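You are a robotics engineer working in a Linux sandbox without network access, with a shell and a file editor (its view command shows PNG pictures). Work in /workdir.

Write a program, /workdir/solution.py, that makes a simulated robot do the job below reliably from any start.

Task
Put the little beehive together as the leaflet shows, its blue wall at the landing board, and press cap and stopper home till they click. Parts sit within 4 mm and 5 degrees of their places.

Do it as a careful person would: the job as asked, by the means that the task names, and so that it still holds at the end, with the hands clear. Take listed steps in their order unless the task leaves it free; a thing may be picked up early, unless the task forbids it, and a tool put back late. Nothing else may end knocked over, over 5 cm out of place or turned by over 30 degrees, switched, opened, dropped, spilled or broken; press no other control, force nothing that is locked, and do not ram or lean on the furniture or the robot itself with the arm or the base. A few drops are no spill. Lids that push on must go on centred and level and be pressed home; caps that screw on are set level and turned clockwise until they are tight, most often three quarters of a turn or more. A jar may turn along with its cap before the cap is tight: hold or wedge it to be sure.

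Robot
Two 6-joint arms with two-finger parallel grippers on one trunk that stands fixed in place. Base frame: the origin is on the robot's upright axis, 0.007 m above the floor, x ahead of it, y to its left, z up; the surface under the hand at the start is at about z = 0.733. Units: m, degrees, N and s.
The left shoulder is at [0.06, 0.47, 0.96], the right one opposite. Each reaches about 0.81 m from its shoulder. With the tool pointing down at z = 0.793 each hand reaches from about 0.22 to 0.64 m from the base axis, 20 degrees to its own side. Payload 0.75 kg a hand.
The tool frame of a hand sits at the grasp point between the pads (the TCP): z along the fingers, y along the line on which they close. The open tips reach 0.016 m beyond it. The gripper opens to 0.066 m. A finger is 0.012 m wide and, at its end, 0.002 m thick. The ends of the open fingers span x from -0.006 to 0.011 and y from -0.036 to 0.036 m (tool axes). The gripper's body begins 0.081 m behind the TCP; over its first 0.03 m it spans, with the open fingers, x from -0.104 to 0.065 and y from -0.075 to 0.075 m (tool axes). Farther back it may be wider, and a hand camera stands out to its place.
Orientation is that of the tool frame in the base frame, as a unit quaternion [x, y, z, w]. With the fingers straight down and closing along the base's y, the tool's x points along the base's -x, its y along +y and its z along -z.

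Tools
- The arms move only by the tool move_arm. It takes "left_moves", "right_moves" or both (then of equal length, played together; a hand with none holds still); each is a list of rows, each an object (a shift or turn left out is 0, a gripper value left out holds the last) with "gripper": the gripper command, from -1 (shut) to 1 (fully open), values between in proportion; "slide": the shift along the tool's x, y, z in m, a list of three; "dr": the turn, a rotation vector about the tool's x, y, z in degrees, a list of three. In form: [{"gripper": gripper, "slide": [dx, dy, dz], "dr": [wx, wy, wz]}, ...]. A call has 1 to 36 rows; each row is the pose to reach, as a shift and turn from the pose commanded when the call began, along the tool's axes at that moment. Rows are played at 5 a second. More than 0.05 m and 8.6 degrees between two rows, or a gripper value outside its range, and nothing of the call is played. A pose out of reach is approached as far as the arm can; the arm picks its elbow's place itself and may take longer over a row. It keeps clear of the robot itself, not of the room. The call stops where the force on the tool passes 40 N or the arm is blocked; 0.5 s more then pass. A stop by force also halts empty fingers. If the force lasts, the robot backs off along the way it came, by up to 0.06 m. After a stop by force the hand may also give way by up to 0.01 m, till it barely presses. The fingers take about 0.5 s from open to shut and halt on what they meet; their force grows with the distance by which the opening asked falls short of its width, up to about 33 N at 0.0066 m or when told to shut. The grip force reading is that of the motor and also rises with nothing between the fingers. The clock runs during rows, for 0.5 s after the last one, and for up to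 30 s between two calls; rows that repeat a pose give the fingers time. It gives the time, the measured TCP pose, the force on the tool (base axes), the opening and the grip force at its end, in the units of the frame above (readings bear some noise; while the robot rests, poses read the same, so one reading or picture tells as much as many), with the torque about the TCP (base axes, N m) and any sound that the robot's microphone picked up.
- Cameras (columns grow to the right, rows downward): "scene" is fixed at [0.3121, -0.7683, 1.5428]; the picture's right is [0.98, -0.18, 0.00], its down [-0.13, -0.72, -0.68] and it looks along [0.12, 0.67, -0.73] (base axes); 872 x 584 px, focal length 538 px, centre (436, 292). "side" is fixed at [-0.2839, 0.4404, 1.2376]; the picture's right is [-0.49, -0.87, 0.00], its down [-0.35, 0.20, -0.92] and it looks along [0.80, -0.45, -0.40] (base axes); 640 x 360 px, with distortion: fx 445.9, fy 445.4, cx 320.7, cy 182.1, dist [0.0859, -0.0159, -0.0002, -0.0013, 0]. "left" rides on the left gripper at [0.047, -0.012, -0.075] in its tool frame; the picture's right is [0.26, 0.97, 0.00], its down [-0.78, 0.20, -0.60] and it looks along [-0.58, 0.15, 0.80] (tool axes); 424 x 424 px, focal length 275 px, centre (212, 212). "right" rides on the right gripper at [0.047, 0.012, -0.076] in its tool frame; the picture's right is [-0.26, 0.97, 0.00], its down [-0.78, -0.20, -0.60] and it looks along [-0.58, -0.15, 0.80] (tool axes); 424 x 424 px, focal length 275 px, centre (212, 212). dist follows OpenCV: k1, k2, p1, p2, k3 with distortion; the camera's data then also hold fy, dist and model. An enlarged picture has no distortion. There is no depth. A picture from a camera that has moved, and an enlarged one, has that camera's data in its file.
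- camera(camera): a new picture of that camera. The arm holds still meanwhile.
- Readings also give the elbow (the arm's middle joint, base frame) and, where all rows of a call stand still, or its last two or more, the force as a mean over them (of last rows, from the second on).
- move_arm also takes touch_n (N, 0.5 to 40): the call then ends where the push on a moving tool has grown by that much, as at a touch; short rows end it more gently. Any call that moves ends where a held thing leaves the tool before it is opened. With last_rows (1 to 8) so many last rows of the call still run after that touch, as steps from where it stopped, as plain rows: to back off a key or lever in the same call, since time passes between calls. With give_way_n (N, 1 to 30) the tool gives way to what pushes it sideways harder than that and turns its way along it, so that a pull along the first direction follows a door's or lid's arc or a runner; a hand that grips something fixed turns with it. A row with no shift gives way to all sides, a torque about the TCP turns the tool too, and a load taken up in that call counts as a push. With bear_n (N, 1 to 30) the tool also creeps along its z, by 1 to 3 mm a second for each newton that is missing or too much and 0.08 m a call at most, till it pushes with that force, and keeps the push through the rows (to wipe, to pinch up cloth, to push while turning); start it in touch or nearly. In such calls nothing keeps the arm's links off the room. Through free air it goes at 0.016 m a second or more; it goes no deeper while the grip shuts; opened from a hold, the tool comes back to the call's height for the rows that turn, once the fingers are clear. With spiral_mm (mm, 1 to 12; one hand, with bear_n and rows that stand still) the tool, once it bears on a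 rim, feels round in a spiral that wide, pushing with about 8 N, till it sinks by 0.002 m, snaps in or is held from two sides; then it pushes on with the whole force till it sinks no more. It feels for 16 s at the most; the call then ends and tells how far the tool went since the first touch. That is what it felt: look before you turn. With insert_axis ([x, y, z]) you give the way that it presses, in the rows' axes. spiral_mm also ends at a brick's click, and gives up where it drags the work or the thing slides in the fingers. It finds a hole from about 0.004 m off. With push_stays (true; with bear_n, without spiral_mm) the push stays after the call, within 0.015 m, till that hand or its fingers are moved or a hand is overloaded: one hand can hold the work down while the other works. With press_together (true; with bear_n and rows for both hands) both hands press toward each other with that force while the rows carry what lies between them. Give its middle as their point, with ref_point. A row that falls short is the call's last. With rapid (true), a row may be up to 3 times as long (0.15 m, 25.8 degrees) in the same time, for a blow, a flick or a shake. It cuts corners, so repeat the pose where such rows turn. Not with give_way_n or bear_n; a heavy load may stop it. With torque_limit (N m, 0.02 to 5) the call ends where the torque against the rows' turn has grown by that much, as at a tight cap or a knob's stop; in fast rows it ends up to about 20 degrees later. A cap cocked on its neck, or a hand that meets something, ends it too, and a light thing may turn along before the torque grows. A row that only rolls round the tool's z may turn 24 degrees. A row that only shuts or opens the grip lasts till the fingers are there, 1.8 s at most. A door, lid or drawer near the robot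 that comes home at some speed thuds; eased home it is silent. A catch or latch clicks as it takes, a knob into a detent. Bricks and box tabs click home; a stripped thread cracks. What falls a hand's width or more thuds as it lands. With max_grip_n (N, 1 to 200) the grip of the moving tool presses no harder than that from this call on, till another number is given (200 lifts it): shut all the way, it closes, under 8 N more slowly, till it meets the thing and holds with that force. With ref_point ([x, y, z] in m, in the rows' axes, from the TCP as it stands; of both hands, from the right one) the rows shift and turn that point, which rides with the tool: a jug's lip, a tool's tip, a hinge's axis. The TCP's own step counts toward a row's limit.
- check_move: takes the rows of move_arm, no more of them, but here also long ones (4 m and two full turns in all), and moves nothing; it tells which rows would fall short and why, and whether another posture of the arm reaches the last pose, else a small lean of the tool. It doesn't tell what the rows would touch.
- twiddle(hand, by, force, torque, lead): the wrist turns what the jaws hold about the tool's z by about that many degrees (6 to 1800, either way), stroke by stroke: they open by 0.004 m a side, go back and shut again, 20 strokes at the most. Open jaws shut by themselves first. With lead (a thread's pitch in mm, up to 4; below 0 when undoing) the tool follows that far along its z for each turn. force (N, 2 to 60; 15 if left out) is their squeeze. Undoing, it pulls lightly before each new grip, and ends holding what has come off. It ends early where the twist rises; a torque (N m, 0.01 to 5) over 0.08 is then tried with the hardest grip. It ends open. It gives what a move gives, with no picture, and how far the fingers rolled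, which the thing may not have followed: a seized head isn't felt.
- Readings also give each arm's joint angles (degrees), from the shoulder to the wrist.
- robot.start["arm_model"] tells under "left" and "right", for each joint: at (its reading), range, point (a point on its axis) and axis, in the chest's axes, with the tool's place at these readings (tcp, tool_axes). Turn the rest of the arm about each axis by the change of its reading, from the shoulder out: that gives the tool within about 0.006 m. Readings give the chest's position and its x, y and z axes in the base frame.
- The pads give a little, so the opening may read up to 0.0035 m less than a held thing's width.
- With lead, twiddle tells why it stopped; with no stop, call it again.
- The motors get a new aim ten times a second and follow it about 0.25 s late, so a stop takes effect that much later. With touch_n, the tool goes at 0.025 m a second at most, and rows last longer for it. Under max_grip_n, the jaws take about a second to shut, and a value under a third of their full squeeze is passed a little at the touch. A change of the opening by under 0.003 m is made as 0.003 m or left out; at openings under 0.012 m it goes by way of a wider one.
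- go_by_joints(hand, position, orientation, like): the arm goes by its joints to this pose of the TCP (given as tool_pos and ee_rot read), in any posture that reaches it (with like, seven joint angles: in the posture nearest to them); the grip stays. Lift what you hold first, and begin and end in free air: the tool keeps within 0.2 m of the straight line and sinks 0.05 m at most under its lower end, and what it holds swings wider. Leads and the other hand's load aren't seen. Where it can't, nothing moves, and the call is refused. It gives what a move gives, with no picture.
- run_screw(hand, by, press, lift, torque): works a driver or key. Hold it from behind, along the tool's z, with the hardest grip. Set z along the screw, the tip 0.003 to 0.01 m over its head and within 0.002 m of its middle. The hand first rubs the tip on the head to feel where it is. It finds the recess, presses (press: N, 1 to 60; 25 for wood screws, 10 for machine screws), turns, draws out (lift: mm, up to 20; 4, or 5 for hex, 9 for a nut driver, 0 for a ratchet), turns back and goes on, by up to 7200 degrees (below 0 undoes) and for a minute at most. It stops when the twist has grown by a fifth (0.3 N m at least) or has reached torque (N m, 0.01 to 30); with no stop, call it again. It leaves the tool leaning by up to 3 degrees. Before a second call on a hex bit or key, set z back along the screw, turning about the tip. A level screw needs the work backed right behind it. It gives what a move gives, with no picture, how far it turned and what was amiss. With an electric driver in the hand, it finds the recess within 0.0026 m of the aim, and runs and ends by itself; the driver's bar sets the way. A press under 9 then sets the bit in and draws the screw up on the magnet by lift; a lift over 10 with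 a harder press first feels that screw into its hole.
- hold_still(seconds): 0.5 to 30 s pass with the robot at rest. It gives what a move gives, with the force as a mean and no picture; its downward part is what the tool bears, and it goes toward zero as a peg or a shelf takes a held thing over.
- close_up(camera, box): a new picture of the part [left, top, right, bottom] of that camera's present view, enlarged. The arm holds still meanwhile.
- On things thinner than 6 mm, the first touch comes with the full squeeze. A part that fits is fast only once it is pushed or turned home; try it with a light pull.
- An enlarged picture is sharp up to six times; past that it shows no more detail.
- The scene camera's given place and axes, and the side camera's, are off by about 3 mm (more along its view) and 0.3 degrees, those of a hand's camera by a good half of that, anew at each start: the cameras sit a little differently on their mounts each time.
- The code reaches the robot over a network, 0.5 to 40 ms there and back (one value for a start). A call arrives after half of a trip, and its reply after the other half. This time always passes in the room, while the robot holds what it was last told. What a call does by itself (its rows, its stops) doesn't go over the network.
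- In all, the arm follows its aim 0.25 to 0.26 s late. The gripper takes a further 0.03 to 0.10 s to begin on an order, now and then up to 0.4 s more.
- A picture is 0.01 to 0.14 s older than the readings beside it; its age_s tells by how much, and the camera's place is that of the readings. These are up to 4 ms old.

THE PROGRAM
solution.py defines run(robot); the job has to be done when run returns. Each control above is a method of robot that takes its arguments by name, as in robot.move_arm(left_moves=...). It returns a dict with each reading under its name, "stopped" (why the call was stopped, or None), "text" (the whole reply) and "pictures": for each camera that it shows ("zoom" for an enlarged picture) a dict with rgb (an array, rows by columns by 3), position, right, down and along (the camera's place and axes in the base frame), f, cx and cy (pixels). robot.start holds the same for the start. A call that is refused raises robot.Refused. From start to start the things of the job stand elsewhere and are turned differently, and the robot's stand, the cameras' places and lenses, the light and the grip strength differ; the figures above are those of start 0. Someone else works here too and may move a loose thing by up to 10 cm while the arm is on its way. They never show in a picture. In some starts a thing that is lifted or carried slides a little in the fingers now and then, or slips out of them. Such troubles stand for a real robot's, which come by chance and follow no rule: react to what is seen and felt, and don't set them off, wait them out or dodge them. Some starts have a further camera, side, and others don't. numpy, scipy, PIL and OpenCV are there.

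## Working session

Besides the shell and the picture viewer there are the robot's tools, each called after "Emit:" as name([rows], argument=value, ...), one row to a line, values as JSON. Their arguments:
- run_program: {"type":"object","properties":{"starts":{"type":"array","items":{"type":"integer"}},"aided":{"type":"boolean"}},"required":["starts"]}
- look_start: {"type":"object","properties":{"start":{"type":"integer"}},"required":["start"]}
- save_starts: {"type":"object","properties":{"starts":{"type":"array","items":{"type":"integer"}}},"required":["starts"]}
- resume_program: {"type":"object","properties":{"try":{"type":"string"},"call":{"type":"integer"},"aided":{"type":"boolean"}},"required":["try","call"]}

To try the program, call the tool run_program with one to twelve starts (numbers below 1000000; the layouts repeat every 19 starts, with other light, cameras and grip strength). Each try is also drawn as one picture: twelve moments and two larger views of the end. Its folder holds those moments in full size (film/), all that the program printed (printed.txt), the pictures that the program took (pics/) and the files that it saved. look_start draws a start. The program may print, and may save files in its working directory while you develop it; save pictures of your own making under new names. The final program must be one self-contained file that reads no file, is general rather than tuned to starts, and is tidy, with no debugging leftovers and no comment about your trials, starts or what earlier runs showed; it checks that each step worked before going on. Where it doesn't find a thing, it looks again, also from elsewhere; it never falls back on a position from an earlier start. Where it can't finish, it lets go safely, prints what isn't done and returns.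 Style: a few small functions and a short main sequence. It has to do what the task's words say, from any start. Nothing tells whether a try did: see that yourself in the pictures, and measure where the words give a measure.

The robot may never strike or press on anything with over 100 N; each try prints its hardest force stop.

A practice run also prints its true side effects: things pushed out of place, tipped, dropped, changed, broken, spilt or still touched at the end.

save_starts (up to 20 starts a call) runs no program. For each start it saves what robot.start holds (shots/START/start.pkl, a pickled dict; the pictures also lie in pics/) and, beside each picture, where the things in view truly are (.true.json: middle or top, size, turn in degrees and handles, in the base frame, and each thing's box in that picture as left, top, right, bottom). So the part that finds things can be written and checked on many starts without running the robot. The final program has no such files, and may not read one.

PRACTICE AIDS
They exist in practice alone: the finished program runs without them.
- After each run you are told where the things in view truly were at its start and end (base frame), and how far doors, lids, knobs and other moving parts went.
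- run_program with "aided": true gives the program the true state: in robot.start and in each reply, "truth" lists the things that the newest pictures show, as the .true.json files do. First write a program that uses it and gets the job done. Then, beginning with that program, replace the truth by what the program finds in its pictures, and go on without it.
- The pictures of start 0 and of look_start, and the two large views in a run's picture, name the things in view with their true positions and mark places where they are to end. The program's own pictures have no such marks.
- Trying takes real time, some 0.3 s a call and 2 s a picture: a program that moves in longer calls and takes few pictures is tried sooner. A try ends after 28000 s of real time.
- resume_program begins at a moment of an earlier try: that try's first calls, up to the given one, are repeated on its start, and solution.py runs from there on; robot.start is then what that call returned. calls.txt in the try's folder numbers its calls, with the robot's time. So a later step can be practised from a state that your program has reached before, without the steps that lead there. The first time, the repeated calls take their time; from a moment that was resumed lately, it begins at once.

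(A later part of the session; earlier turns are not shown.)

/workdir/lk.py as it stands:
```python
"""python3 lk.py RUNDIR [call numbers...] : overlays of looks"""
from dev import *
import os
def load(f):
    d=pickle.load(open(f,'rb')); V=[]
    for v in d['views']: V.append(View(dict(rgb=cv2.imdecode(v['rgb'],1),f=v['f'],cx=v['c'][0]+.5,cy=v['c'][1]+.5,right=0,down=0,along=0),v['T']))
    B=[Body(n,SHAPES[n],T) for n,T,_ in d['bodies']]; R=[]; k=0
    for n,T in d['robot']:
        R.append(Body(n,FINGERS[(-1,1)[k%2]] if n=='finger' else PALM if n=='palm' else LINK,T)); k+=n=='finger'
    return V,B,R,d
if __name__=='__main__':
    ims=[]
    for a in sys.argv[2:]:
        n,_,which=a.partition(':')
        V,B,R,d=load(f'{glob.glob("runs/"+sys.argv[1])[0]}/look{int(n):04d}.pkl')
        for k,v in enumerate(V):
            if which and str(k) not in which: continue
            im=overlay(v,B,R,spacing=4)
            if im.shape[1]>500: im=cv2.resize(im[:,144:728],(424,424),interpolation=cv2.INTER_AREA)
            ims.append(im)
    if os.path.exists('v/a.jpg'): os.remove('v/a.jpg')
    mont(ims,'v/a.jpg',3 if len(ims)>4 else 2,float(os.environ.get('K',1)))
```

```bash
cd /workdir && cat exp/devkit.py | head -90; cat lq ev; ./ev 042_start149 6 | cut -c1-220 | tail -70
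```

```text
import pickle,time,os,sys,traceback
np.set_printoptions(precision=1,suppress=True,linewidth=220)
SC=np.array([1e3]*3+[1/DEG]*3)
_T0=time.time()
def log(*a):
    with open('log.txt','a') as f: __import__('builtins').print(f'[{PX.n if PX else 0} {time.time()-_T0:.0f}]',*a,file=f)
PX=None
class Proxy:
    def __init__(s,r,n=0): s.r=r; s.start=r.start; s.Refused=r.Refused; s.n=n; s.last=r.start
    def __getattr__(s,k):
        if k.startswith('__'): raise AttributeError(k)
        def f(**kw):
            s.n+=1; o=getattr(s.r,k)(**kw)
            if 'clock' in o: s.last=o
            extra=[l for l in o['text'].split('\n') if l and 'joints allow' not in l and not l.startswith(('clock','left_','right_','chest','stops so far'))]
            if extra and k not in('camera','close_up'): log(k,extra)
            return o
        return f
NAMES={'hive floor':'floor','blue front wall':'blue wall','white back wall':'white wall','end wall':'end wall','yellow entrance slide':'yellow slide','green vent slide':'green slide','comb frame':'frame','black feeder':'feeder','sugar slab':'slab','crown board':'crown board','queen cage':'cage','hive roof':'roof'}
def from_truth(bench,TT):
    B=[]
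    for t in TT:
        n=NAMES[t['name']]; S=SHAPES[n]
        B.append(Body(n,S,pose(t['centre'])@turn('z',t['yaw'])@turn('x',-90 if t['tilt']==90 else t['tilt'])@pose(-S.middle)))
    g=lambda n:[b for b in B if b.name==n][0]
    wr=Body('wall rack',SHAPES['wall rack'],g('blue wall').T@shift(z=-6)); fr=Body('frame rack',SHAPES['frame rack'],g('slab').T@shift(z=-6))
    bench.table.T=shift(z=g('floor').T[2,3]/MM)
    for b in B:
        if 'wall' in b.name: b.base=wr
        if b.name in('frame','slab','feeder') and b.T[2,3]>bench.table.T[2,3]+0.003: b.base=fr
    bench.bodies=B+[wr,fr]
def overlay(view,bodies,others=(),k=1,spacing=4):
    im=cv2.resize(view.rgb,None,fx=k,fy=k,interpolation=cv2.INTER_CUBIC)
    px=visible_edges(view,bodies,others,spacing)[1]
    for p in (px+0.5)*k-0.5: cv2.circle(im,(int(p[0]*16),int(p[1]*16)),8,(255,0,255),-1,cv2.LINE_AA,4)
    return im
_shoot,_look=Bench.shoot,Bench.look
SHOTS=[]
def shoot_(s,*a,**k):
    v=_shoot(s,*a,**k); SHOTS.append(v); return v
def slim(v): return dict(rgb=cv2.imencode('.png',v.rgb)[1],T=v.T,f=v.f,c=v.centre)
def look_(s,part,*a,**k):
    SHOTS.clear(); b4={o:o.T for o in s.arms}; P={b:b.T for b in s.bodies}; t=time.process_time()
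    sup=_look(s,part,*a,**k)
    log('look',part.name,'%.2f/%d'%sup[part],'moved',offset(P[part],part.T)*SC,*[f'{o.side} {offset(b4[o],o.T)*SC}' for o in s.arms if np.abs(offset(b4[o],o.T)*SC).max()>0.5],len(SHOTS),'views','all %.2f'%(sum(a*n for a,n in sup.values())/max(1,sum(n for a,n in sup.values()))),'cpu %.1f'%(time.process_time()-t))
    rb=[b for arm in s.arms for b in arm.bodies()]
    pickle.dump(dict(views=[slim(v) for v in SHOTS],bodies=[(b.name,b.T,P[b]) for b in s.bodies],part=s.bodies.index(part),robot=[(b.name,b.T) for b in rb],truth=PX.last.get('truth')),open(f'look{PX.n:04d}.pkl','wb'))
    return sup
Bench.shoot,Bench.look=shoot_,look_
_settle=Arm.settle
def settle_(s,T,*a,**k):
    n=PX.n; r=_settle(s,T,*a,**k); log('settle',s.side,PX.n-n,'calls miss %.2f'%r,offset(s.T,T)*SC); return r
Arm.settle=settle_
class _P(pickle.Pickler):
    def persistent_id(s,o):
        if isinstance(o,Proxy): return 'robot'
        if isinstance(o,Shape): return next((k for k,v in {**SHAPES,'TABLE':TABLE}.items() if v is o))
        if isinstance(o,type) and globals().get(o.__name__) is o: return 'class '+o.__name__
class _U(pickle.Unpickler):
    def persistent_load(s,k): return PX if k=='robot' else globals()[k[6:]] if k.startswith('class ') else {**SHAPES,'TABLE':TABLE}[k]
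def snap(bench,tag=''):
    log('SNAP',tag,'call',PX.n,'clock',PX.last['clock']); _P(open(f'snap{PX.n:04d}.pkl','wb')).dump((PX.n,bench,[(p.base,p.part) for p in LEAFLET]))
def begin(robot,resume=None):
    global PX
    PX=Proxy(robot)
    if resume:
        PX.n,bench,L=_U(open(resume,'rb')).load()
        for p,l in zip(LEAFLET,L): p.base,p.part=l
        return bench
    return Bench(PX)
def state(arm,tag,T=None): log(tag,arm.side,'gap %.1f'%arm.gap,'F',arm.force,'grip',PX.last[arm.side+'_grasp_force'],'' if T is None else offset(arm.T,T)*SC)
_find=Search.go_on
def find(s,owner,view):
    t=time.process_time(); m=_find(s,owner,view); b=s.body
    log('find',b.name,owner.side,m,'%.2f'%s.merit,b.middle*1e3,'%.0f'%heading(b.T),'tilt %.0f'%(np.arccos(np.clip(b.T[2,2],-1,1))/DEG),'cpu %.1f'%(time.process_time()-t)); return m
Search.go_on=find
_glance=Bench.glance
def dump(s,P=None,part=0):
    rb=[b for arm in s.arms for b in arm.bodies()]
    pickle.dump(dict(views=[slim(v) for v in SHOTS],bodies=[(b.name,b.T,(P or {}).get(b,b.T)) for b in s.bodies],part=part,robot=[(b.name,b.T) for b in rb],truth=PX.last.get('truth')),open(f'look{PX.n:04d}.pkl','wb'))
def glance_(s,o):
    SHOTS.clear(); b4=getattr(o,'T',None); v=_glance(s,o)
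    log('glance',o.side,'' if b4 is None else offset(b4,o.T)*SC); dump(s); return v
Bench.glance=glance_
def _wrap(name,fmt):
    f=globals()[name]
    def g(*a,**k):
        log(name.upper(),*fmt(*a,**k)); return f(*a,**k)
    globals()[name]=g
def _gd(G): return f'at {apply(G,PINCH*MM)*1e3} z {G[:3,2]} y {G[:3,1]}'
#!/bin/bash
# lq RUN [from [to]]: short log
awk -v a=${2:-0} -v b=${3:-99999} '{n=substr($1,2)+0} n>=a&&n<=b' runs/$1/log.txt | sed 's/,\? \?"[a-z]* joints allow[^"]*"//' | grep -v "move_arm \[\]\|\] settle\|\] find\|\] glance\|SEIZE\|  down \| press \|\] look .* 0\.[2-9][0-9]/" | sed 's/ at \[.*//; s/  */ /g; s/ call [0-9]* clock.*//; s/ cpu.*//; s/\(\.[0-9]\)[0-9]\{3,\}/\1/g' | cut -c1-${W:-150}
#!/bin/bash
# ev RUN_start [n]: the lines before each mishap
sed 's/,\? \?"[a-z]* joints allow[^"]*"//' runs/$1/log.txt | grep -v "move_arm \[\]\|\] find\|\] glance" | sed 's/  */ /g; s/ cpu.*//; s/\(\.[0-9]\)[0-9]\{3,\}/\1/g; s/ [0-9]*\]/]/' | grep -B${2:-4} "PRINT [^m]\|leant\|thud\|passed its\|approached as" | cut -c1-${W:-170}
[1283] SEIZE right gap 17.8
[1286] SET_IN right frame at [ 0. 0.3 74.3] z [-0. -0. -1.] y [-1. 0. -0.]
[1292] look frame 0.18/932 moved [-0.6 0.4 0.5 0.1 0.3 0.1] 5 views all 0.29
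[1295] look frame 0.16/585 moved [ 0.2 -0.6 -0.6 -0.4 -0.2 0. ] 3 views all 0.28
[1298] look frame 0.16/811 moved [-0.1 0.3 -0. 0.2 0.1 -0.1] 3 views all 0.27
[1298] PRINT the frame is not where it was
[1298] RECOVER
[1304] look frame 0.24/699 moved [-0.2 0.5 -0.2 0.5 0. -0. ] right [ 0.1 -0.1 -0.6 0. -0. 0. ] 4 views all 0.31
[1307] look frame 0.18/849 moved [ 0.2 -0.7 -0.1 -0.4 -0.1 -0. ] 3 views all 0.29
[1310] look frame 0.18/595 moved [-0. -0. 0. -0. 0.1 -0. ] 3 views all 0.29
[1313] look frame 0.18/849 moved [ 0.1 0. -0.1 0.1 -0.1 0. ] 3 views all 0.29
[1313] PRINT the frame is not where it was
--
[1333] look cap 0.40/75 moved [-0.1 0.1 0. 0. 0. 0.1] 3 views all 0.34
[1333] SNAP FILL 11 frame call 1333 clock 1193.8
[1333] SET_IN right frame at [-0.1 0.1 74.1] z [ 0. 0. -1.] y [-1. -0. -0.]
[1338] look frame 0.19/903 moved [-0.5 0.3 -6. 0. 0.1 -0. ] 4 views all 0.29
[1341] look frame 0.16/600 moved [ 0.1 -0.4 -0.5 -0.2 0.1 -0. ] 3 views all 0.28
[1344] look frame 0.16/839 moved [-0.1 0.2 0.1 0.1 -0. -0. ] 3 views all 0.27
[1344] PRINT the frame is not where it was
--
[1361] look floor 0.25/1083 moved [-0.1 -0.2 0. 0. 0. -0.1] 4 views all 0.29
[1361] SNAP FILL 11 frame call 1361 clock 1215.0
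[1361] SET_IN right frame at [-0.1 0.3 80.5] z [ 0. 0. -1.] y [-1. -0. -0.]
[1366] look frame 0.19/911 moved [-0.2 0.1 0.4 -0. 0. -0. ] 4 views all 0.28
[1369] look frame 0.17/590 moved [-0. -0.1 -0.1 -0. 0.1 -0. ] 3 views all 0.28
[1372] look frame 0.17/841 moved [ 0.1 0.1 0. 0. -0.1 0. ] 3 views all 0.26
[1372] PRINT the frame is not where it was
[1372] RECOVER
[1378] look frame 0.23/706 moved [ 0. 0.6 -0.6 0.6 0. 0. ] 4 views all 0.31
[1381] look frame 0.19/868 moved [ 0. -0.2 0.3 -0.2 -0.1 -0.1] 3 views all 0.29
[1384] look frame 0.19/597 moved [ 0.1 -0.3 0. -0.2 0. 0. ] 3 views all 0.29
[1387] look frame 0.19/870 moved [-0.1 0.3 -0. 0.2 -0. 0. ] 3 views all 0.29
[1387] PRINT the frame is not where it was
[1387] RECOVER
[1393] look frame 0.24/706 moved [-0.2 0.2 -0.2 0.2 0. 0.1] 4 views all 0.32
[1396] look frame 0.19/872 moved [ 0.2 -0.7 0.3 -0.6 -0.1 0. ] 3 views all 0.29
[1399] look frame 0.19/601 moved [-0.1 0. 0. 0. 0.1 -0. ] 3 views all 0.30
[1402] look frame 0.19/872 moved [ 0.1 -0. -0. -0. -0.1 0. ] 3 views all 0.29
[1402] PRINT the frame is not where it was
--
[1422] look cap 0.39/84 moved [-0.3 0.8 0.3 0. 0. -0.2] 3 views all 0.34
[1422] SNAP FILL 11 frame call 1422 clock 1251.5
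[1422] SET_IN right frame at [-0.1 0.5 80.5] z [-0. 0. -1.] y [-1. -0. 0.]
[1427] look frame 0.19/903 moved [-0.4 0.8 0.4 0.3 0.1 -0. ] 4 views all 0.28
[1430] look frame 0.17/585 moved [ 0.1 -0.2 -0.1 -0.1 0. 0. ] 3 views all 0.28
[1433] look frame 0.17/837 moved [-0.1 0.2 -0. 0.1 -0. -0. ] 3 views all 0.26
[1433] PRINT the frame is not where it was
--
[1447] look floor 0.25/1083 moved [ 0.1 -0.1 0. 0. 0. -0.1] 4 views all 0.28
[1447] SNAP FILL 11 frame call 1447 clock 1271.0
[1447] SET_IN right frame at [-0. 0.3 80.2] z [ 0. 0. -1.] y [-1. -0. -0.]
[1452] look frame 0.19/910 moved [-0.3 0. 0. -0. 0. -0.1] 4 views all 0.28
[1455] look frame 0.17/588 moved [ 0.2 0. -0.1 0. -0. -0. ] 3 views all 0.28
[1458] look frame 0.17/842 moved [-0. 0.1 0. 0. -0. -0. ] 3 views all 0.26
[1458] PRINT the frame is not where it was
[1458] RECOVER
[1464] look frame 0.22/666 moved [-0.2 -0.5 -0.4 -0.2 -0.1 0.2] right [-0.1 -0.1 -0.5 -0. 0. 0. ] 4 views all 0.31
[1467] look frame 0.18/880 moved [-0.1 0.2 -0. 0.2 0. -0.1] 3 views all 0.29
[1470] look frame 0.19/597 moved [ 0.1 -0.3 0.1 -0.2 -0. 0. ] 3 views all 0.30
[1473] look frame 0.18/879 moved [-0.1 0.3 -0.1 0.2 0. -0. ] 3 views all 0.29
[1473] PRINT the frame is not where it was
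--
[1490] look floor 0.25/1083 moved [-0.1 -0.2 0. 0. 0. -0.1] 4 views all 0.28
[1490] SNAP FILL 11 frame call 1490 clock 1300.1
[1490] SET_IN right frame at [-0. 0.7 80.3] z [-0. 0. -1.] y [-1. -0. 0.]
[1495] look frame 0.19/907 moved [ 0.2 0.3 -0.4 0.1 -0. -0. ] 4 views all 0.28
[1498] look frame 0.17/585 moved [ 0.1 -0.1 -0.1 -0.1 -0. -0.1] 3 views all 0.28
[1501] look frame 0.17/839 moved [-0.1 0.2 0. 0.1 0. -0. ] 3 views all 0.26
[1501] PRINT the frame is not where it was
```

```bash
cd /workdir && cp -r src old/src_ctx13a && python3 lk.py 042_start149 1298:012 && cat src/c_vision.py
```

```text
# ---------------------------------------------------------------- pictures

def tones(rgb):
    """Brightness and two hue coordinates, on a logarithmic scale."""
    r, g, b = np.moveaxis(np.log(np.asarray(rgb, np.float32) + 10), -1, 0)
    return np.stack([(r + g + b) / 3, r - g, b - g], -1)


class View:
    """A picture, with the pose of its camera and the robot's limbs as they were at the time."""

    def __init__(self, picture, T=None, limbs=()):
        self.rgb, self.f = np.asarray(picture["rgb"]), picture["f"]
        axes = np.array([picture[k] for k in ("right", "down", "along")]).T
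        self.T = pose(picture["position"], Rotation.from_matrix(axes).as_matrix()) if T is None else T
        self.centre = np.array([picture["cx"], picture["cy"]]) - 0.5
        self.size = np.array(self.rgb.shape[1::-1])
        self.tones = tones(cv2.GaussianBlur(self.rgb.astype(np.float32), (0, 0), 0.8))
        self.riders = [(limb.shape, inv(self.T) @ limb.T) for limb in limbs]

    @property
    def limbs(self):
        return [Body("limb", shape, self.T @ T) for shape, T in self.riders]

    def project(self, points):
        p = (points - self.T[:3, 3]) @ self.T[:3, :3]
        return self.centre + self.f * p[..., :2] / np.maximum(p[..., 2:], 1e-4), p[..., 2]

    def rays(self, pixels):
        """Directions in the base frame, one metre long along the camera's axis."""
        p = (pixels - self.centre) / self.f
        return p @ self.T[:3, :2].T + self.T[:3, 2]

    def shows(self, pixels, border=0):
        return ((pixels >= border) & (pixels <= self.size - 1 - border)).all(-1)

    def sample(self, pixels):
        return cv2.remap(self.tones, pixels.astype(np.float32), None, cv2.INTER_LINEAR, borderMode=cv2.BORDER_REPLICATE)

    def paints(self, pixels):
        """For a grid of pixels, how well each paint fits compared with the best one, from 0 to 1."""
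        thinned = self.tones[::6, ::6]
        weight = likeness(thinned, 0) ** 2 + 1e-3
        tone = self.sample(pixels) - [np.average(thinned[..., 0], weights=weight), 0, 0]
        miss = (((tone[..., None, :] - HUES[:, :3]) / HUES[:, 3:]) ** 2).sum(-1)
        return np.exp(-0.5 * (miss - np.minimum(miss.min(-1, keepdims=True), 6))).astype(np.float32)


def trace(view, pixels, bodies):
    """What each pixel should show: depth, index of the body, paint and surface normal."""
    n = len(pixels)
    depth, owner, paint, normal = np.full(n, 9.0), np.full(n, -1), np.zeros(n, int), np.zeros((n, 3))
    rays = view.rays(pixels)
    lines = unit(rays)
    for index, body in enumerate([*bodies, *view.limbs]):
        away = body.middle - view.T[:3, 3]
        near = np.nonzero(away @ away - (lines @ away) ** 2 < body.shape.radius ** 2)[0]
        if not len(near):
            continue
        eye, local = apply(inv(body.T), view.T[:3, 3]), (rays[near] @ body.T[:3, :3]).T
        for solid in body.shape.solids:
            slope = solid.planes[:, :3] @ local + 1e-12
            t = -(solid.planes[:, :3] @ eye + solid.planes[:, 3])[:, None] / slope
            entries = np.where(slope < 0, t, -9.0)
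            entry = entries.max(0)
            hit = (entry < np.where(slope > 0, t, 9.0).min(0)) & (entry > 0.01) & (entry < depth[near])
            if hit.any():
                at = near[hit]
                depth[at], owner[at], paint[at] = entry[hit], index, PAINTS.index(solid.paint)
                normal[at] = solid.planes[entries[:, hit].argmax(0), :3] @ body.T[:3, :3].T
    return depth, owner, paint, normal


def facing_edges(view, body, spacing):
    """Points and tangents on the body's creases and outlines, about so many pixels apart."""
    e = body.shape.edges
    sight = unit(apply(inv(body.T), view.T[:3, 3]) - e[:, :3])
    a, b = (sight * e[:, 6:9]).sum(1), (sight * e[:, 9:12]).sum(1)
    crease = (np.minimum(a, b) > 0.1) & ((e[:, 6:9] * e[:, 9:12]).sum(1) < 0.8)
    points = apply(body.T, e[:, :3])
    pixels, depth = view.project(points)
    length = e[:, 12] * view.f / np.maximum(depth, 0.02) * np.linalg.norm(np.cross(sight, e[:, 3:6]), axis=1)
    keep = (crease | (a * b < 0)) & (depth > 0.02) & view.shows(pixels, 4) & (body.shape.rank < length / spacing)
    return points[keep], e[keep, 3:6] @ body.T[:3, :3].T


def visible_edges(view, bodies, others, spacing):
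    """Edge points that nothing hides: point, pixel, normal, body index and the paint on both sides."""
    found = [facing_edges(view, body, spacing) for body in bodies]
    points, tangents = np.vstack([f[0] for f in found]), np.vstack([f[1] for f in found])
    index = np.repeat(np.arange(len(bodies)), [len(f[0]) for f in found])
    pixels, depth = view.project(points)
    across = unit(view.project(points + 1e-4 * tangents)[0] - pixels) @ np.array([[0, 1], [-1, 0]])
    beside = np.vstack([pixels + k * across for k in (-0.1, 0.1, -2.5, 2.5)])
    far, owner, paint, normal = [a.reshape(4, len(points), *a.shape[1:])
                                 for a in trace(view, beside, [*bodies, *others])]
    seen = (far[:2].max(0) > depth - 0.7 * MM) & (owner[:2] == index).any(0)
    differ = ((paint[2] != paint[3]) | ((normal[2] * normal[3]).sum(1) < 0.9)
              | (np.abs(far[0] - far[1]) > 8 * MM))
    keep = seen & differ & (paint != PAINTS.index("robot")).all(0) & (owner[2:] == index).any(0)
    return points[keep], pixels[keep], across[keep], index[keep], paint[2:, keep], (owner[2:] == index)[:, keep]


def likeness(tone, paint):
    """How well colours agree with a paint, from 0 to 1."""
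    return np.exp(-0.5 * (((tone[..., 1:] - HUES[paint, 1:3]) / HUES[paint, 4:]) ** 2).sum(-1))


def edge_peaks(view, pixels, across, paint, own, reach, count=5):
    """The likeliest edges along each normal, as offsets in pixels and weights."""
    steps = np.arange(-reach - 3, reach + 4)
    line = pixels[:, None] + steps[:, None] * across[:, None]
    along = across[:, None, ::-1] * [1, -1]
    profile = sum(view.sample(line + k * along) for k in (-3, -1.5, 0, 1.5, 3)) / 5
    slope = np.linalg.norm((profile[:, 2:] - profile[:, :-2]) * np.float32([1, 1.5, 1]), axis=2)
    before, here, after = slope[:, 1:-3], slope[:, 2:-2], slope[:, 3:-1]
    weight = here ** 2 / (here ** 2 + 0.05 ** 2) * (0.6 + 0.4 * here / (here + 0.2))
    weight *= (here >= before) & (here > after)
    for side, tone in enumerate((profile[:, :-6], profile[:, 6:])):
        least = np.where(own[side], 0.05, 0.4)[:, None]
        weight *= least + (1 - least) * np.sqrt(likeness(tone, paint[side][:, None]))
    place = steps[3:-3] + np.clip(0.5 * (after - before) / (np.abs(2 * here - before - after) + 1e-6), -0.5, 0.5)
    best = np.argsort(-weight, axis=1)[:, :count]
    return np.take_along_axis(place, best, 1), np.take_along_axis(weight, best, 1)


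# ---------------------------------------------------------------- fitting solids to pictures

def spread(mm, degrees, frame=None):
    """Independent shifts and turns along the axes of a frame, as the columns of a matrix."""
    sizes = np.r_[np.broadcast_to(mm, 3) * MM, np.broadcast_to(degrees, 3) * DEG]
    return (np.kron(np.eye(2), np.eye(3) if frame is None else frame[:3, :3]) * sizes)[:, sizes > 0]


class Play:
    """How far a group of bodies and views may together lie from where they are thought to be."""

    def __init__(self, members, basis, pivot=None):
        self.members, self.basis = members, basis
        self.pivot = members[0].T[:3, 3].copy() if pivot is None else pivot
        self.amount, self.doubt = np.zeros(basis.shape[1]), basis @ basis.T

    def set(self, amount):
        M = motion(self.basis @ amount, self.pivot) @ inv(motion(self.basis @ self.amount, self.pivot))
        self.amount = amount
        for member in self.members:
            member.T = M @ member.T


def edge_evidence(view, bodies, plays, others, limit, spacing):
    """For each visible edge point: how the plays move it, the edges found near it and its blur."""
    points, pixels, across, index, paint, own = visible_edges(view, bodies, others, spacing)
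    scale = view.f / view.project(points)[1]
    lean = ((pixels - view.centre) * across).sum(1) / view.f
    gain = (across @ view.T[:3, :2].T - np.outer(lean, view.T[:3, 2])) * scale[:, None]
    columns = []
    for play in plays:
        sign = np.array([b in play.members for b in bodies], float)[index] - (view in play.members)
        columns.append(np.c_[gain, np.cross(points - play.pivot, gain)] @ play.basis * sign[:, None])
    J = np.hstack(columns)
    if not len(J):
        return J, np.zeros((0, 5)), np.zeros((0, 5)), scale, scale, index
    reach = int(np.clip(2.5 * np.percentile(np.linalg.norm(J, axis=1), 85), 4, limit))
    place, weight = edge_peaks(view, pixels, across, paint, own, reach)
    return J, place, weight, np.hypot(0.6, 0.25 * MM * scale), np.full(len(J), reach), index


def best_amounts(J, place, weight, blur, reach, current, draws):
    """Searches the plays' amounts that lay the edge points on found edges."""
    n, trust = J.shape[1], min(0.3, 60 / len(J))
    J, place, weight = J.astype(np.float32), place.astype(np.float32), weight.astype(np.float32)

    def pull(steps, width):
        miss = ((steps.astype(np.float32) @ J.T)[:, None] - place.T) / width.astype(np.float32)
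        return weight.T * np.exp(-0.5 * np.minimum(miss * miss, 40))

    def merit(steps, width):
        return trust * np.log(0.1 + pull(steps, width).max(1)).sum(1) - 0.5 * ((current + steps) ** 2).sum(1)

    steps = np.zeros((1, n))
    if draws:
        size = min(1.0, np.median(reach / (np.linalg.norm(J, axis=1) + 1e-6)) / 2)
        trials = np.random.default_rng(0).normal(size=(draws, n)) * size
        steps = np.vstack([steps, trials[np.argsort(-merit(trials, np.maximum(blur, reach / 7)))[:draws // 16]]])
    for part in (5, 7, 10, 14, 20, 30, 60, 60):
        width = np.maximum(blur, reach / part)
        share = pull(steps, width)
        share /= (share.sum(1, keepdims=True) + 0.1) * np.float32(width ** 2 / trust)
        stiffness = (J.T * share.sum(1)[:, None]) @ J + np.eye(n)
        steps = np.linalg.solve(stiffness, ((share * place.T).sum(1) @ J - current)[..., None])[..., 0]
    k = np.argmax(merit(steps, 1.5 * blur))
    return current + steps[k], inv(stiffness[k]), pull(steps[k:k + 1], 1.5 * blur)[0].max(0)


def fit(views, bodies, plays, others=(), limits=(36, 12, 5), spacing=7):
    """Moves the plays till the bodies' edges lie on those in the views.

    Gives, for each body, the share of its edge points that the pictures bear out, and their number.
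    """
    support = {body: (0.0, 0) for body in bodies}
    for limit in limits:
        found = [edge_evidence(view, bodies, plays, others, limit, spacing) for view in views]
        *evidence, index = [np.concatenate(column) for column in zip(*found)]
        if len(index) < 8:
            break
        current = np.concatenate([play.amount for play in plays])
        amounts, doubt, borne = best_amounts(*evidence, current, 6 * limit if limit > 8 else 0)
        for play in plays:
            n = len(play.amount)
            play.set(amounts[:n])
            play.doubt = play.basis @ doubt[:n, :n] @ play.basis.T
            amounts, doubt = amounts[n:], doubt[n:, n:]
        support = {b: (borne[index == k].sum() / max((index == k).sum(), 1), (index == k).sum())
                   for k, b in enumerate(bodies)}
    return support
```

View /workdir/v/a.jpg

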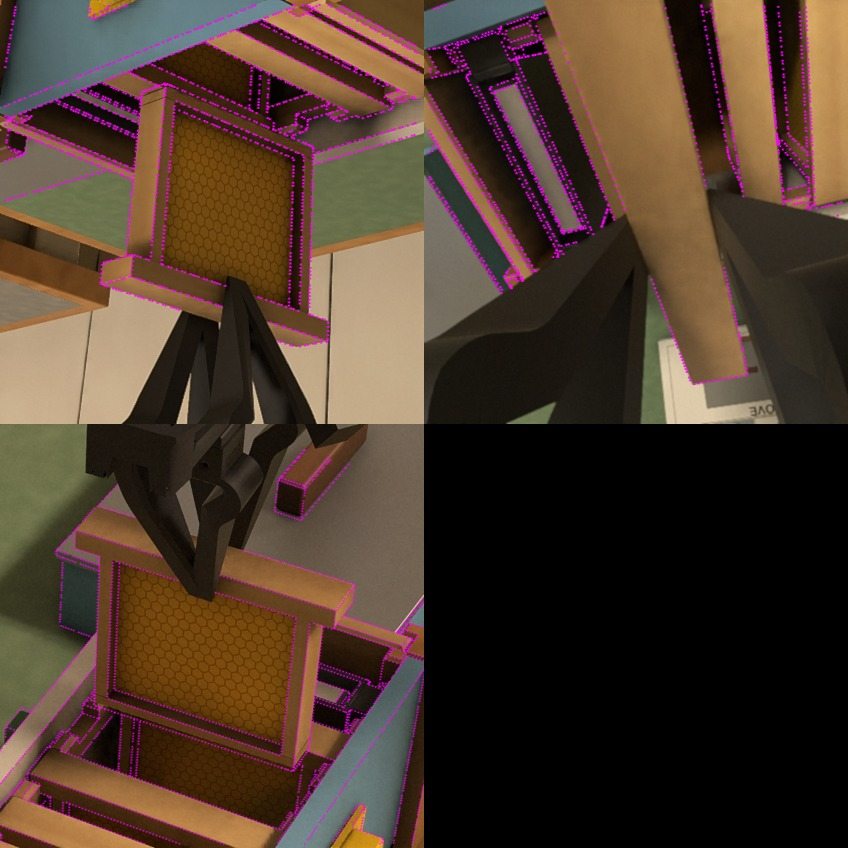

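```bash
cd /workdir && grep -n -A22 "^PAINTS\|^COLOURS\|^HUES" src/*.py | head -50; cat sn.py; cat lk.py; sed -n '/def _gd/,$p' exp/devkit.py; cat exp/go.py
```

```text
src/b_parts.py:3:COLOURS = {  # brightness against the mat, log(red / green), log(blue / green), and their spreads
src/b_parts.py-4-    "mat": (0.0, -0.10, -0.27, 0.5, 0.06, 0.08), "oak": (-0.1, 0.35, -0.50, 0.4, 0.08, 0.17),
src/b_parts.py-5-    "pine": (0.3, 0.23, -0.40, 0.4, 0.07, 0.13), "blue": (-0.1, -0.22, 0.05, 0.4, 0.14, 0.11),
src/b_parts.py-6-    "white": (0.4, 0.07, -0.13, 0.4, 0.07, 0.10), "brown": (-0.6, 0.31, -0.30, 0.35, 0.11, 0.12),
src/b_parts.py-7-    "yellow": (0.0, 0.23, -1.15, 0.6, 0.14, 0.42), "green": (-0.1, -0.42, -0.42, 0.4, 0.18, 0.16),
src/b_parts.py-8-    "red": (-0.3, 0.95, -0.18, 0.5, 0.40, 0.15), "pink": (0.1, 0.58, 0.11, 0.5, 0.20, 0.10),
src/b_parts.py-9-    "zinc": (0.3, 0.03, -0.04, 0.45, 0.08, 0.12), "black": (-1.0, 0.09, -0.13, 0.5, 0.10, 0.19),
src/b_parts.py-10-    "mesh": (-0.1, 0.08, -0.12, 0.8, 0.08, 0.10), "hole": (-0.9, 0.05, -0.35, 0.6, 0.16, 0.25),
src/b_parts.py-11-    "bore": (-0.6, 0.62, 0.10, 0.5, 0.20, 0.10), "robot": (-0.7, 0.07, -0.10, 0.5, 0.08, 0.10),
src/b_parts.py-12-}
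src/b_parts.py:13:PAINTS, HUES = list(COLOURS), np.float32(list(COLOURS.values()))
src/b_parts.py-14-SIGNS = list(itertools.product((-1, 1), (-1, 1)))
src/b_parts.py-15-
src/b_parts.py-16-
src/b_parts.py-17-def floor_shape():
src/b_parts.py-18-    solids = [box(115, 77, (16, 30), "oak"), box(50, (-104, -77), (22, 30), "oak")]
src/b_parts.py-19-    solids += [box((80 * s, 110 * s), 77, (0, 16), "oak") for s in (-1, 1)]
src/b_parts.py-20-    post = (((92.9, 115), (54.9, 77)), ((87, 115), (68.2, 77)), ((106.2, 115), (49, 77)), ((87, 95.8), (49, 57.8)))
src/b_parts.py-21-    solids += [box(np.multiply(x, sx), np.multiply(y, sy), (30, 135), "oak", 1.5) for sx, sy in SIGNS for x, y in post]
src/b_parts.py-22-    return Shape(solids)
src/b_parts.py-23-
src/b_parts.py-24-
src/b_parts.py-25-def long_wall_shape(paint, rail_top):
src/b_parts.py-26-    """The notched ledge is on the +y side, the rails for a slide on the -y side."""
src/b_parts.py-27-    solids = [box(92.5, 5, (0, 105), paint), box(86, (5, 13), (78.3, 86.8), "pine")]
src/b_parts.py-28-    solids += [box((max(x - 7.5, -86), min(x + 7.5, 86)), (5, 13), (86.8, 93.6), "pine", 2)
src/b_parts.py-29-               for x in 35 * (np.arange(6) - 2.5)]
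src/b_parts.py-30-    for s in (-1, 1):
src/b_parts.py-31-        solids += [box((22.4 * s, 28.4 * s), (-13, -5), (20, rail_top), "zinc"),
src/b_parts.py-32-                   box((17 * s, 28.4 * s), (-13, -9), (20, rail_top), "zinc")]
src/b_parts.py-33-    return Shape(solids)
src/b_parts.py-34-
src/b_parts.py-35-
"""load a snapshot offline: bench=snapshot('034_start118',285)"""
from dr import *
def snapshot(run,n):
    _,bench,L=U(open(f'/workdir/runs/{run}/snap{n:04d}.pkl','rb')).load()
    for p,l in zip(LEAFLET,L): p.base,p.part=l
    if not hasattr(bench,'beyond'): bench.beyond=distances(cv2.fillConvexPoly(np.zeros_like(bench.mat,np.uint8),cv2.convexHull(np.vstack([bench.rim[:,0],np.column_stack(cells(TRUNK.corners)[::-1])])),1)>0)
    return bench
G['log']=print; G['SC']=SC=np.array([1e3]*3+[1/DEG]*3)
np.set_printoptions(precision=1,suppress=True,linewidth=200)
def topmap(bench,extra=(),f='v/a.jpg',K=2.4):
    m=bench.mat_room(); im=np.zeros(m.shape+(3,),np.uint8); im[m>0]=(70,90,70); im[bench.mat]=(110,150,110); im=cv2.resize(im,None,fx=K,fy=K,interpolation=cv2.INTER_NEAREST)
    P=lambda p:np.int32(((p[...,:2]-GROUND[0,0,:2])/CELL+.5)[...,::-1]*K)
    for b in bench.bodies: cv2.polylines(im,[cv2.convexHull(P(b.corners))],True,(255,255,255),1)
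    for s,T in extra: cv2.polylines(im,[cv2.convexHull(P(apply(T,s.corners)))],True,(255,0,255),1)
    for a in bench.arms: cv2.circle(im,tuple(map(int,P(a.shoulder))),int(.72/CELL*K),(255,255,0),1)
    Image.fromarray(im[::-1,::-1]).save(f)
"""python3 lk.py RUNDIR [call numbers...] : overlays of looks"""
from dev import *
import os
def load(f):
    d=pickle.load(open(f,'rb')); V=[]
    for v in d['views']: V.append(View(dict(rgb=cv2.imdecode(v['rgb'],1),f=v['f'],cx=v['c'][0]+.5,cy=v['c'][1]+.5,right=0,down=0,along=0),v['T']))
    B=[Body(n,SHAPES[n],T) for n,T,_ in d['bodies']]; R=[]; k=0
    for n,T in d['robot']:
        R.append(Body(n,FINGERS[(-1,1)[k%2]] if n=='finger' else PALM if n=='palm' else LINK,T)); k+=n=='finger'
    return V,B,R,d
if __name__=='__main__':
    ims=[]
    for a in sys.argv[2:]:
        n,_,which=a.partition(':')
        V,B,R,d=load(f'{glob.glob("runs/"+sys.argv[1])[0]}/look{int(n):04d}.pkl')
        for k,v in enumerate(V):
            if which and str(k) not in which: continue
            im=overlay(v,B,R,spacing=4)
            if im.shape[1]>500: im=cv2.resize(im[:,144:728],(424,424),interpolation=cv2.INTER_AREA)
            ims.append(im)
    if os.path.exists('v/a.jpg'): os.remove('v/a.jpg')
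    mont(ims,'v/a.jpg',3 if len(ims)>4 else 2,float(os.environ.get('K',1)))
def _gd(G): return f'at {apply(G,PINCH*MM)*1e3} z {G[:3,2]} y {G[:3,1]}'
_wrap('pinch',lambda b,arm,part,k,lean=0:(arm.side,part.name,'lean %d'%lean,_gd(G:=grasps_of(part.name).askew(lean)[k]),grasps_of(part.name).spans(lean)[k],'q',backward(arm.shoulder,part.T@G)/DEG))
_wrap('seize',lambda arm,part,at:(arm.side,'gap %.1f'%arm.gap))
_wrap('set_in',lambda b,arm,pl:(arm.side,pl.name,_gd(arm.hold)))
def lay_truth(bench):
    from_truth(bench,PX.start['truth']); F=pickle.load(open('/workdir/v/floors.pkl','rb')); n=min(F,key=lambda k:np.linalg.norm(F[k]-bench.named('floor')[0].middle))
    for k,T in pickle.load(open('/workdir/v/lay.pkl','rb'))[n].items(): bench.bodies.append(Body(k,SHAPES[k],T))
_follow=Arm.follow
def follow_(s,postures,gap=None,free=True):
    d=dict(side=s.side,q0=s.q.copy(),aim0=s.aim,postures=np.array(postures),bands=s.friction.bands.copy(),free=free,held=s.held and s.held.name,sh=s.shoulder)
    r=_follow(s,postures,gap,free)
    d.update(n=PX.n,q1=s.q.copy(),aim=s.aim,ja=PX.last.get(s.side+'_joint angles'),F=s.force)
    with open('follow.pkl','ab') as f: pickle.dump(d,f)
    return r
Arm.follow=follow_
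RES=None
UPTO=17
_run,_Bench,_fill,_survey=run,Bench,fill,survey
_wrap('set_aside',lambda b,p,*s:(p.name,)); _wrap('recover',lambda b:()); _wrap('touch_top',lambda b,a,p,t,*r:(p.name,t[:,2]))
_print=print
def print(*a): log('PRINT',*a); _print(str(a[0])[:90])
def fill(bench,place):
    if place.part: return
    snap(bench,f'FILL {LEAFLET.index(place)} {place.name}'); _fill(bench,place)
def run(robot):
    bench=begin(robot,RES)
    try:
        if RES or persist(bench,survey):
            for place in LEAFLET[:UPTO]:
                if not persist(bench,fill,place): break
        snap(bench,'TIDY')
        for step in (empty_hands,put_rack_back,stand_back): persist(bench,step)
        snap(bench,'END')
        print('missing %s'%[p.name for p in LEAFLET if not p.part][:3])
    except Exception: log('CRASH',traceback.format_exc()); snap(bench,'crash'); raise
```

```bash
cd /workdir && cat src/b_parts.py
```

```text
# ---------------------------------------------------------------- the parts (millimetres)

COLOURS = {  # brightness against the mat, log(red / green), log(blue / green), and their spreads
    "mat": (0.0, -0.10, -0.27, 0.5, 0.06, 0.08), "oak": (-0.1, 0.35, -0.50, 0.4, 0.08, 0.17),
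    "pine": (0.3, 0.23, -0.40, 0.4, 0.07, 0.13), "blue": (-0.1, -0.22, 0.05, 0.4, 0.14, 0.11),
    "white": (0.4, 0.07, -0.13, 0.4, 0.07, 0.10), "brown": (-0.6, 0.31, -0.30, 0.35, 0.11, 0.12),
    "yellow": (0.0, 0.23, -1.15, 0.6, 0.14, 0.42), "green": (-0.1, -0.42, -0.42, 0.4, 0.18, 0.16),
    "red": (-0.3, 0.95, -0.18, 0.5, 0.40, 0.15), "pink": (0.1, 0.58, 0.11, 0.5, 0.20, 0.10),
    "zinc": (0.3, 0.03, -0.04, 0.45, 0.08, 0.12), "black": (-1.0, 0.09, -0.13, 0.5, 0.10, 0.19),
    "mesh": (-0.1, 0.08, -0.12, 0.8, 0.08, 0.10), "hole": (-0.9, 0.05, -0.35, 0.6, 0.16, 0.25),
    "bore": (-0.6, 0.62, 0.10, 0.5, 0.20, 0.10), "robot": (-0.7, 0.07, -0.10, 0.5, 0.08, 0.10),
}
PAINTS, HUES = list(COLOURS), np.float32(list(COLOURS.values()))
SIGNS = list(itertools.product((-1, 1), (-1, 1)))


def floor_shape():
    solids = [box(115, 77, (16, 30), "oak"), box(50, (-104, -77), (22, 30), "oak")]
    solids += [box((80 * s, 110 * s), 77, (0, 16), "oak") for s in (-1, 1)]
    post = (((92.9, 115), (54.9, 77)), ((87, 115), (68.2, 77)), ((106.2, 115), (49, 77)), ((87, 95.8), (49, 57.8)))
    solids += [box(np.multiply(x, sx), np.multiply(y, sy), (30, 135), "oak", 1.5) for sx, sy in SIGNS for x, y in post]
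    return Shape(solids)


def long_wall_shape(paint, rail_top):
    """The notched ledge is on the +y side, the rails for a slide on the -y side."""
    solids = [box(92.5, 5, (0, 105), paint), box(86, (5, 13), (78.3, 86.8), "pine")]
    solids += [box((max(x - 7.5, -86), min(x + 7.5, 86)), (5, 13), (86.8, 93.6), "pine", 2)
               for x in 35 * (np.arange(6) - 2.5)]
    for s in (-1, 1):
        solids += [box((22.4 * s, 28.4 * s), (-13, -5), (20, rail_top), "zinc"),
                   box((17 * s, 28.4 * s), (-13, -9), (20, rail_top), "zinc")]
    return Shape(solids)


def frame_shape():
    bars = [box(7.9, (40 * s, 46 * s), (0, 76.4), "pine") for s in (-1, 1)]
    return Shape([box(9.5, 56.5, (76.4, 85), "pine"), box(7.9, 46, (0, 6), "pine"), box(1.5, 40, (6, 76.4), "yellow"), *bars])


def feeder_shape():
    solids = [box(12, 46, (0, 3), "black")]
    for s in (-1, 1):
        solids += [box((9.5 * s, 12 * s), 46, (0, 85), "black"), box(12, (43 * s, 46 * s), (0, 85), "black"),
                   box(9.4, (46 * s, 56.5 * s), (76.4, 85), "black")]
    return Shape(solids)


def wall_rack_shape():
    """Only the nearest pocket is hollow, for a finger to go in."""
    wood = ((105.2, (-82.4, 65)), (105.2, (-103.4, -94)), ((55.3, 105.2), (-94, -82.4)), ((-105.2, -55.3), (-94, -82.4)))
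    pockets = ((55.3, (-52.1, -40.5)), (93.3, 5.8), (29.2, (-13.8, 0)), (93.3, (44.3, 55.9)), (29.2, (36.3, 50)))
    return Shape([*(box(x, y, (0, 20), "brown") for x, y in wood), *(box(x, y, (19, 20.02), "hole") for x, y in pockets)])


def slide_shape(paint, *openings):
    return Shape([box(22, (-3, 0), (0, 80), paint), box(7.5, (-17.6, -3), (64, 79.7), paint),
                  *(box(x, (-3.02, 0.02), z, look) for x, z, look in openings)])


SHAPES = {
    "floor": floor_shape(),
    "blue wall": long_wall_shape("blue", 48),
    "white wall": long_wall_shape("white", 55),
    "end wall": Shape([plate(54.5, 5, 105, "pine", 1.5)]),
    "yellow slide": slide_shape("yellow", *((12, (z, z + 4), "hole") for z in (4, 10, 16))),
    "green slide": slide_shape("green", (15, (11, 47), "mesh")),
    "feeder": feeder_shape(),
    "slab": Shape([plate(7.6, 39, 76, "white", 2)]),
    "frame": frame_shape(),
    "crown board": Shape([box(95, 48, (0, 4.7), "pine"), box(86, 57, (0, 4.7), "pine"),
                          box((13.2, 26.6), 25.7, (4.7, 22.7), "brown", 1),
                          disc(7, (4, 4.72), "mat", -17.5), disc(9.1, (4, 4.72), "mat", 70)]),
    "cage": Shape([disc(6.4, (0, 51.5), "yellow", taper=1.3), disc(13.1, (51.5, 62.3), "yellow"), disc(5.9, (62.3, 70), "yellow")]),
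    "stopper": Shape([disc(8.8, (0, 4.7), "red", taper=1.1), disc(12.5, (4.7, 17.2), "red", bevel=1)]),
    "cap": Shape([disc(10.6, (0, 14), "pink", bevel=1), disc(6.6, (-0.02, 1), "bore")]),
    "roof": Shape([box(126, 88, (44.5, 47.5), "zinc"), box(123.3, 85.4, (0, 44.5), "blue"),
                   box(39.5, 7.6, (47.5, 67.3), "brown", 1)]),
    "wall rack": wall_rack_shape(),
    "holder": Shape([box(100, 24.5, (0, 25.5), "brown"), box((62.5, 77.5), 7.5, (20, 25.52), "hole"),
                     *(box((x - 23, x + 23), (3.2, 7.8), (20, 25.52), "hole") for x in (-68, 2))]),
    "frame rack": Shape([box((-244.3, 18), 58, (0, 20), "brown")]),
}
STANDS = ("floor", "wall rack", "frame rack", "holder")
HIVE = Shape([box(115, 82, (0, 135), "oak")])
STOCK = {
    "wall rack": [("white wall", shift(0, 50.1, 6)), ("blue wall", shift(0, 0, 6)),
                  ("end wall", shift(0, -46.3, 6)), ("end wall", shift(0, -88.2, 6))],
    "frame rack": [("slab", shift(0, 0, 6)), *(("frame", shift(-93.1 - 44.1 * k, 0, 6)) for k in range(4))],
}
SLOTS = {  # where else parts may be stowed
    "frame rack": [("feeder", shift(-46, 0, 6))],
    "holder": [*(("cage", shift(x, 0, 6)) for x in (-70, 70)),
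               *((name, shift(x, 0, 6) @ turn("z", yaw) @ shift(y=7))
                 for name in ("yellow slide", "green slide") for x in (-68, 0, 68) for yaw in (0, 180))],
}
LONG_WALL_PINCHES = [("y", 10, grid((-70, -35, 0, 35, 70), 0, 95) + grid((-78, 78), 0, (20, 60)))]
SLIDE_PINCHES = [("x", 15, grid(0, (-9, -12.5), 70)), ("x", 44, grid(0, -5.5, (45, 68)) + grid(0, -2.5, 74) + grid(0, -1.5, (12, 40))),
                 ("y", 3, grid((-15, 15), -1.5, (27, 54))), ("z", 15.7, grid(0, -9, 72))]
PINCHES = {  # the axis along which the fingers close, the width between them (none to push) and the points between their tips
    "floor": [(axis, 28, grid((-101, 101), (-63, 63), 118)) for axis in "xy"],
    "wall rack": [("y", 9.4, grid((-40, 0, 40), -98.7, 11)),
                  ("round", 0, grid((-70, 0, 70), (-116, 78), 8) + grid((-118, 118), (-75, -19, 37), 8))],
    "blue wall": LONG_WALL_PINCHES, "white wall": LONG_WALL_PINCHES,
    "end wall": [("y", 10, grid((-40, -20, 0, 20, 40), 0, 90) + grid((-42, 42), 0, (24, 55, 72)))],
    "yellow slide": SLIDE_PINCHES, "green slide": SLIDE_PINCHES,
    "feeder": [("x", 24, grid(0, (-34, -17, 0, 17, 34), 78) + grid(0, (-34, 34), (14, 45)))],
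    "slab": [("x", 15.2, grid(0, (-27, -13, 0, 13, 27), 67.5) + grid(0, (-27, 27), (12, 38)))],
    "frame": [("x", 19, grid(0, (-40, -20, 0, 20, 40), 74)), ("x", 15.8, grid(0, (-39, 39), (12, 45)))],
    "crown board": [("x", 13.4, grid(19.9, (-15, 0, 15), 12)), ("z", 4.7, grid((-60, -10), (-44, 44), 2.35))],
    "cage": [("round", 26.2, grid(0, 0, 57)), ("round", 12.8, grid(0, 0, 25))],
    "stopper": [("round", 25, grid(0, 0, 11))],
    "cap": [("round", 21.2, grid(0, 0, 7))],
    "roof": [("y", 15.2, grid((-28, -14, 0, 14, 28), 0, 55))],
}
LEDGE_PINCHES = [("z", 8.5, grid((-35, 0, 35), 8, 82.5)), ("x", 56.8, grid(0, -8, 40))]
SHALLOW_PINCHES = {  # for parts that lie flat
    "blue wall": LEDGE_PINCHES, "white wall": LEDGE_PINCHES,
    "feeder": [("z", 8.6, grid((-2, 2), (-53, 53), 80.7)), ("y", 3, grid(0, (-44.5, 44.5), 80))],
    "frame": [("z", 8.6, grid((-4.5, 4.5), (-28, 0, 28), 80.7)), ("y", 6, grid((-4, 4), (-43, 43), (20, 50)))],
}
HEFT = {"floor": 4.5, "wall rack": 4, "blue wall": 1.2, "white wall": 1.2, "end wall": 0.7, "feeder": 0.7, "slab": 1.0,
        "frame": 0.5, "crown board": 0.7, "roof": 3.0}  # newtons; the other parts weigh next to nothing
```

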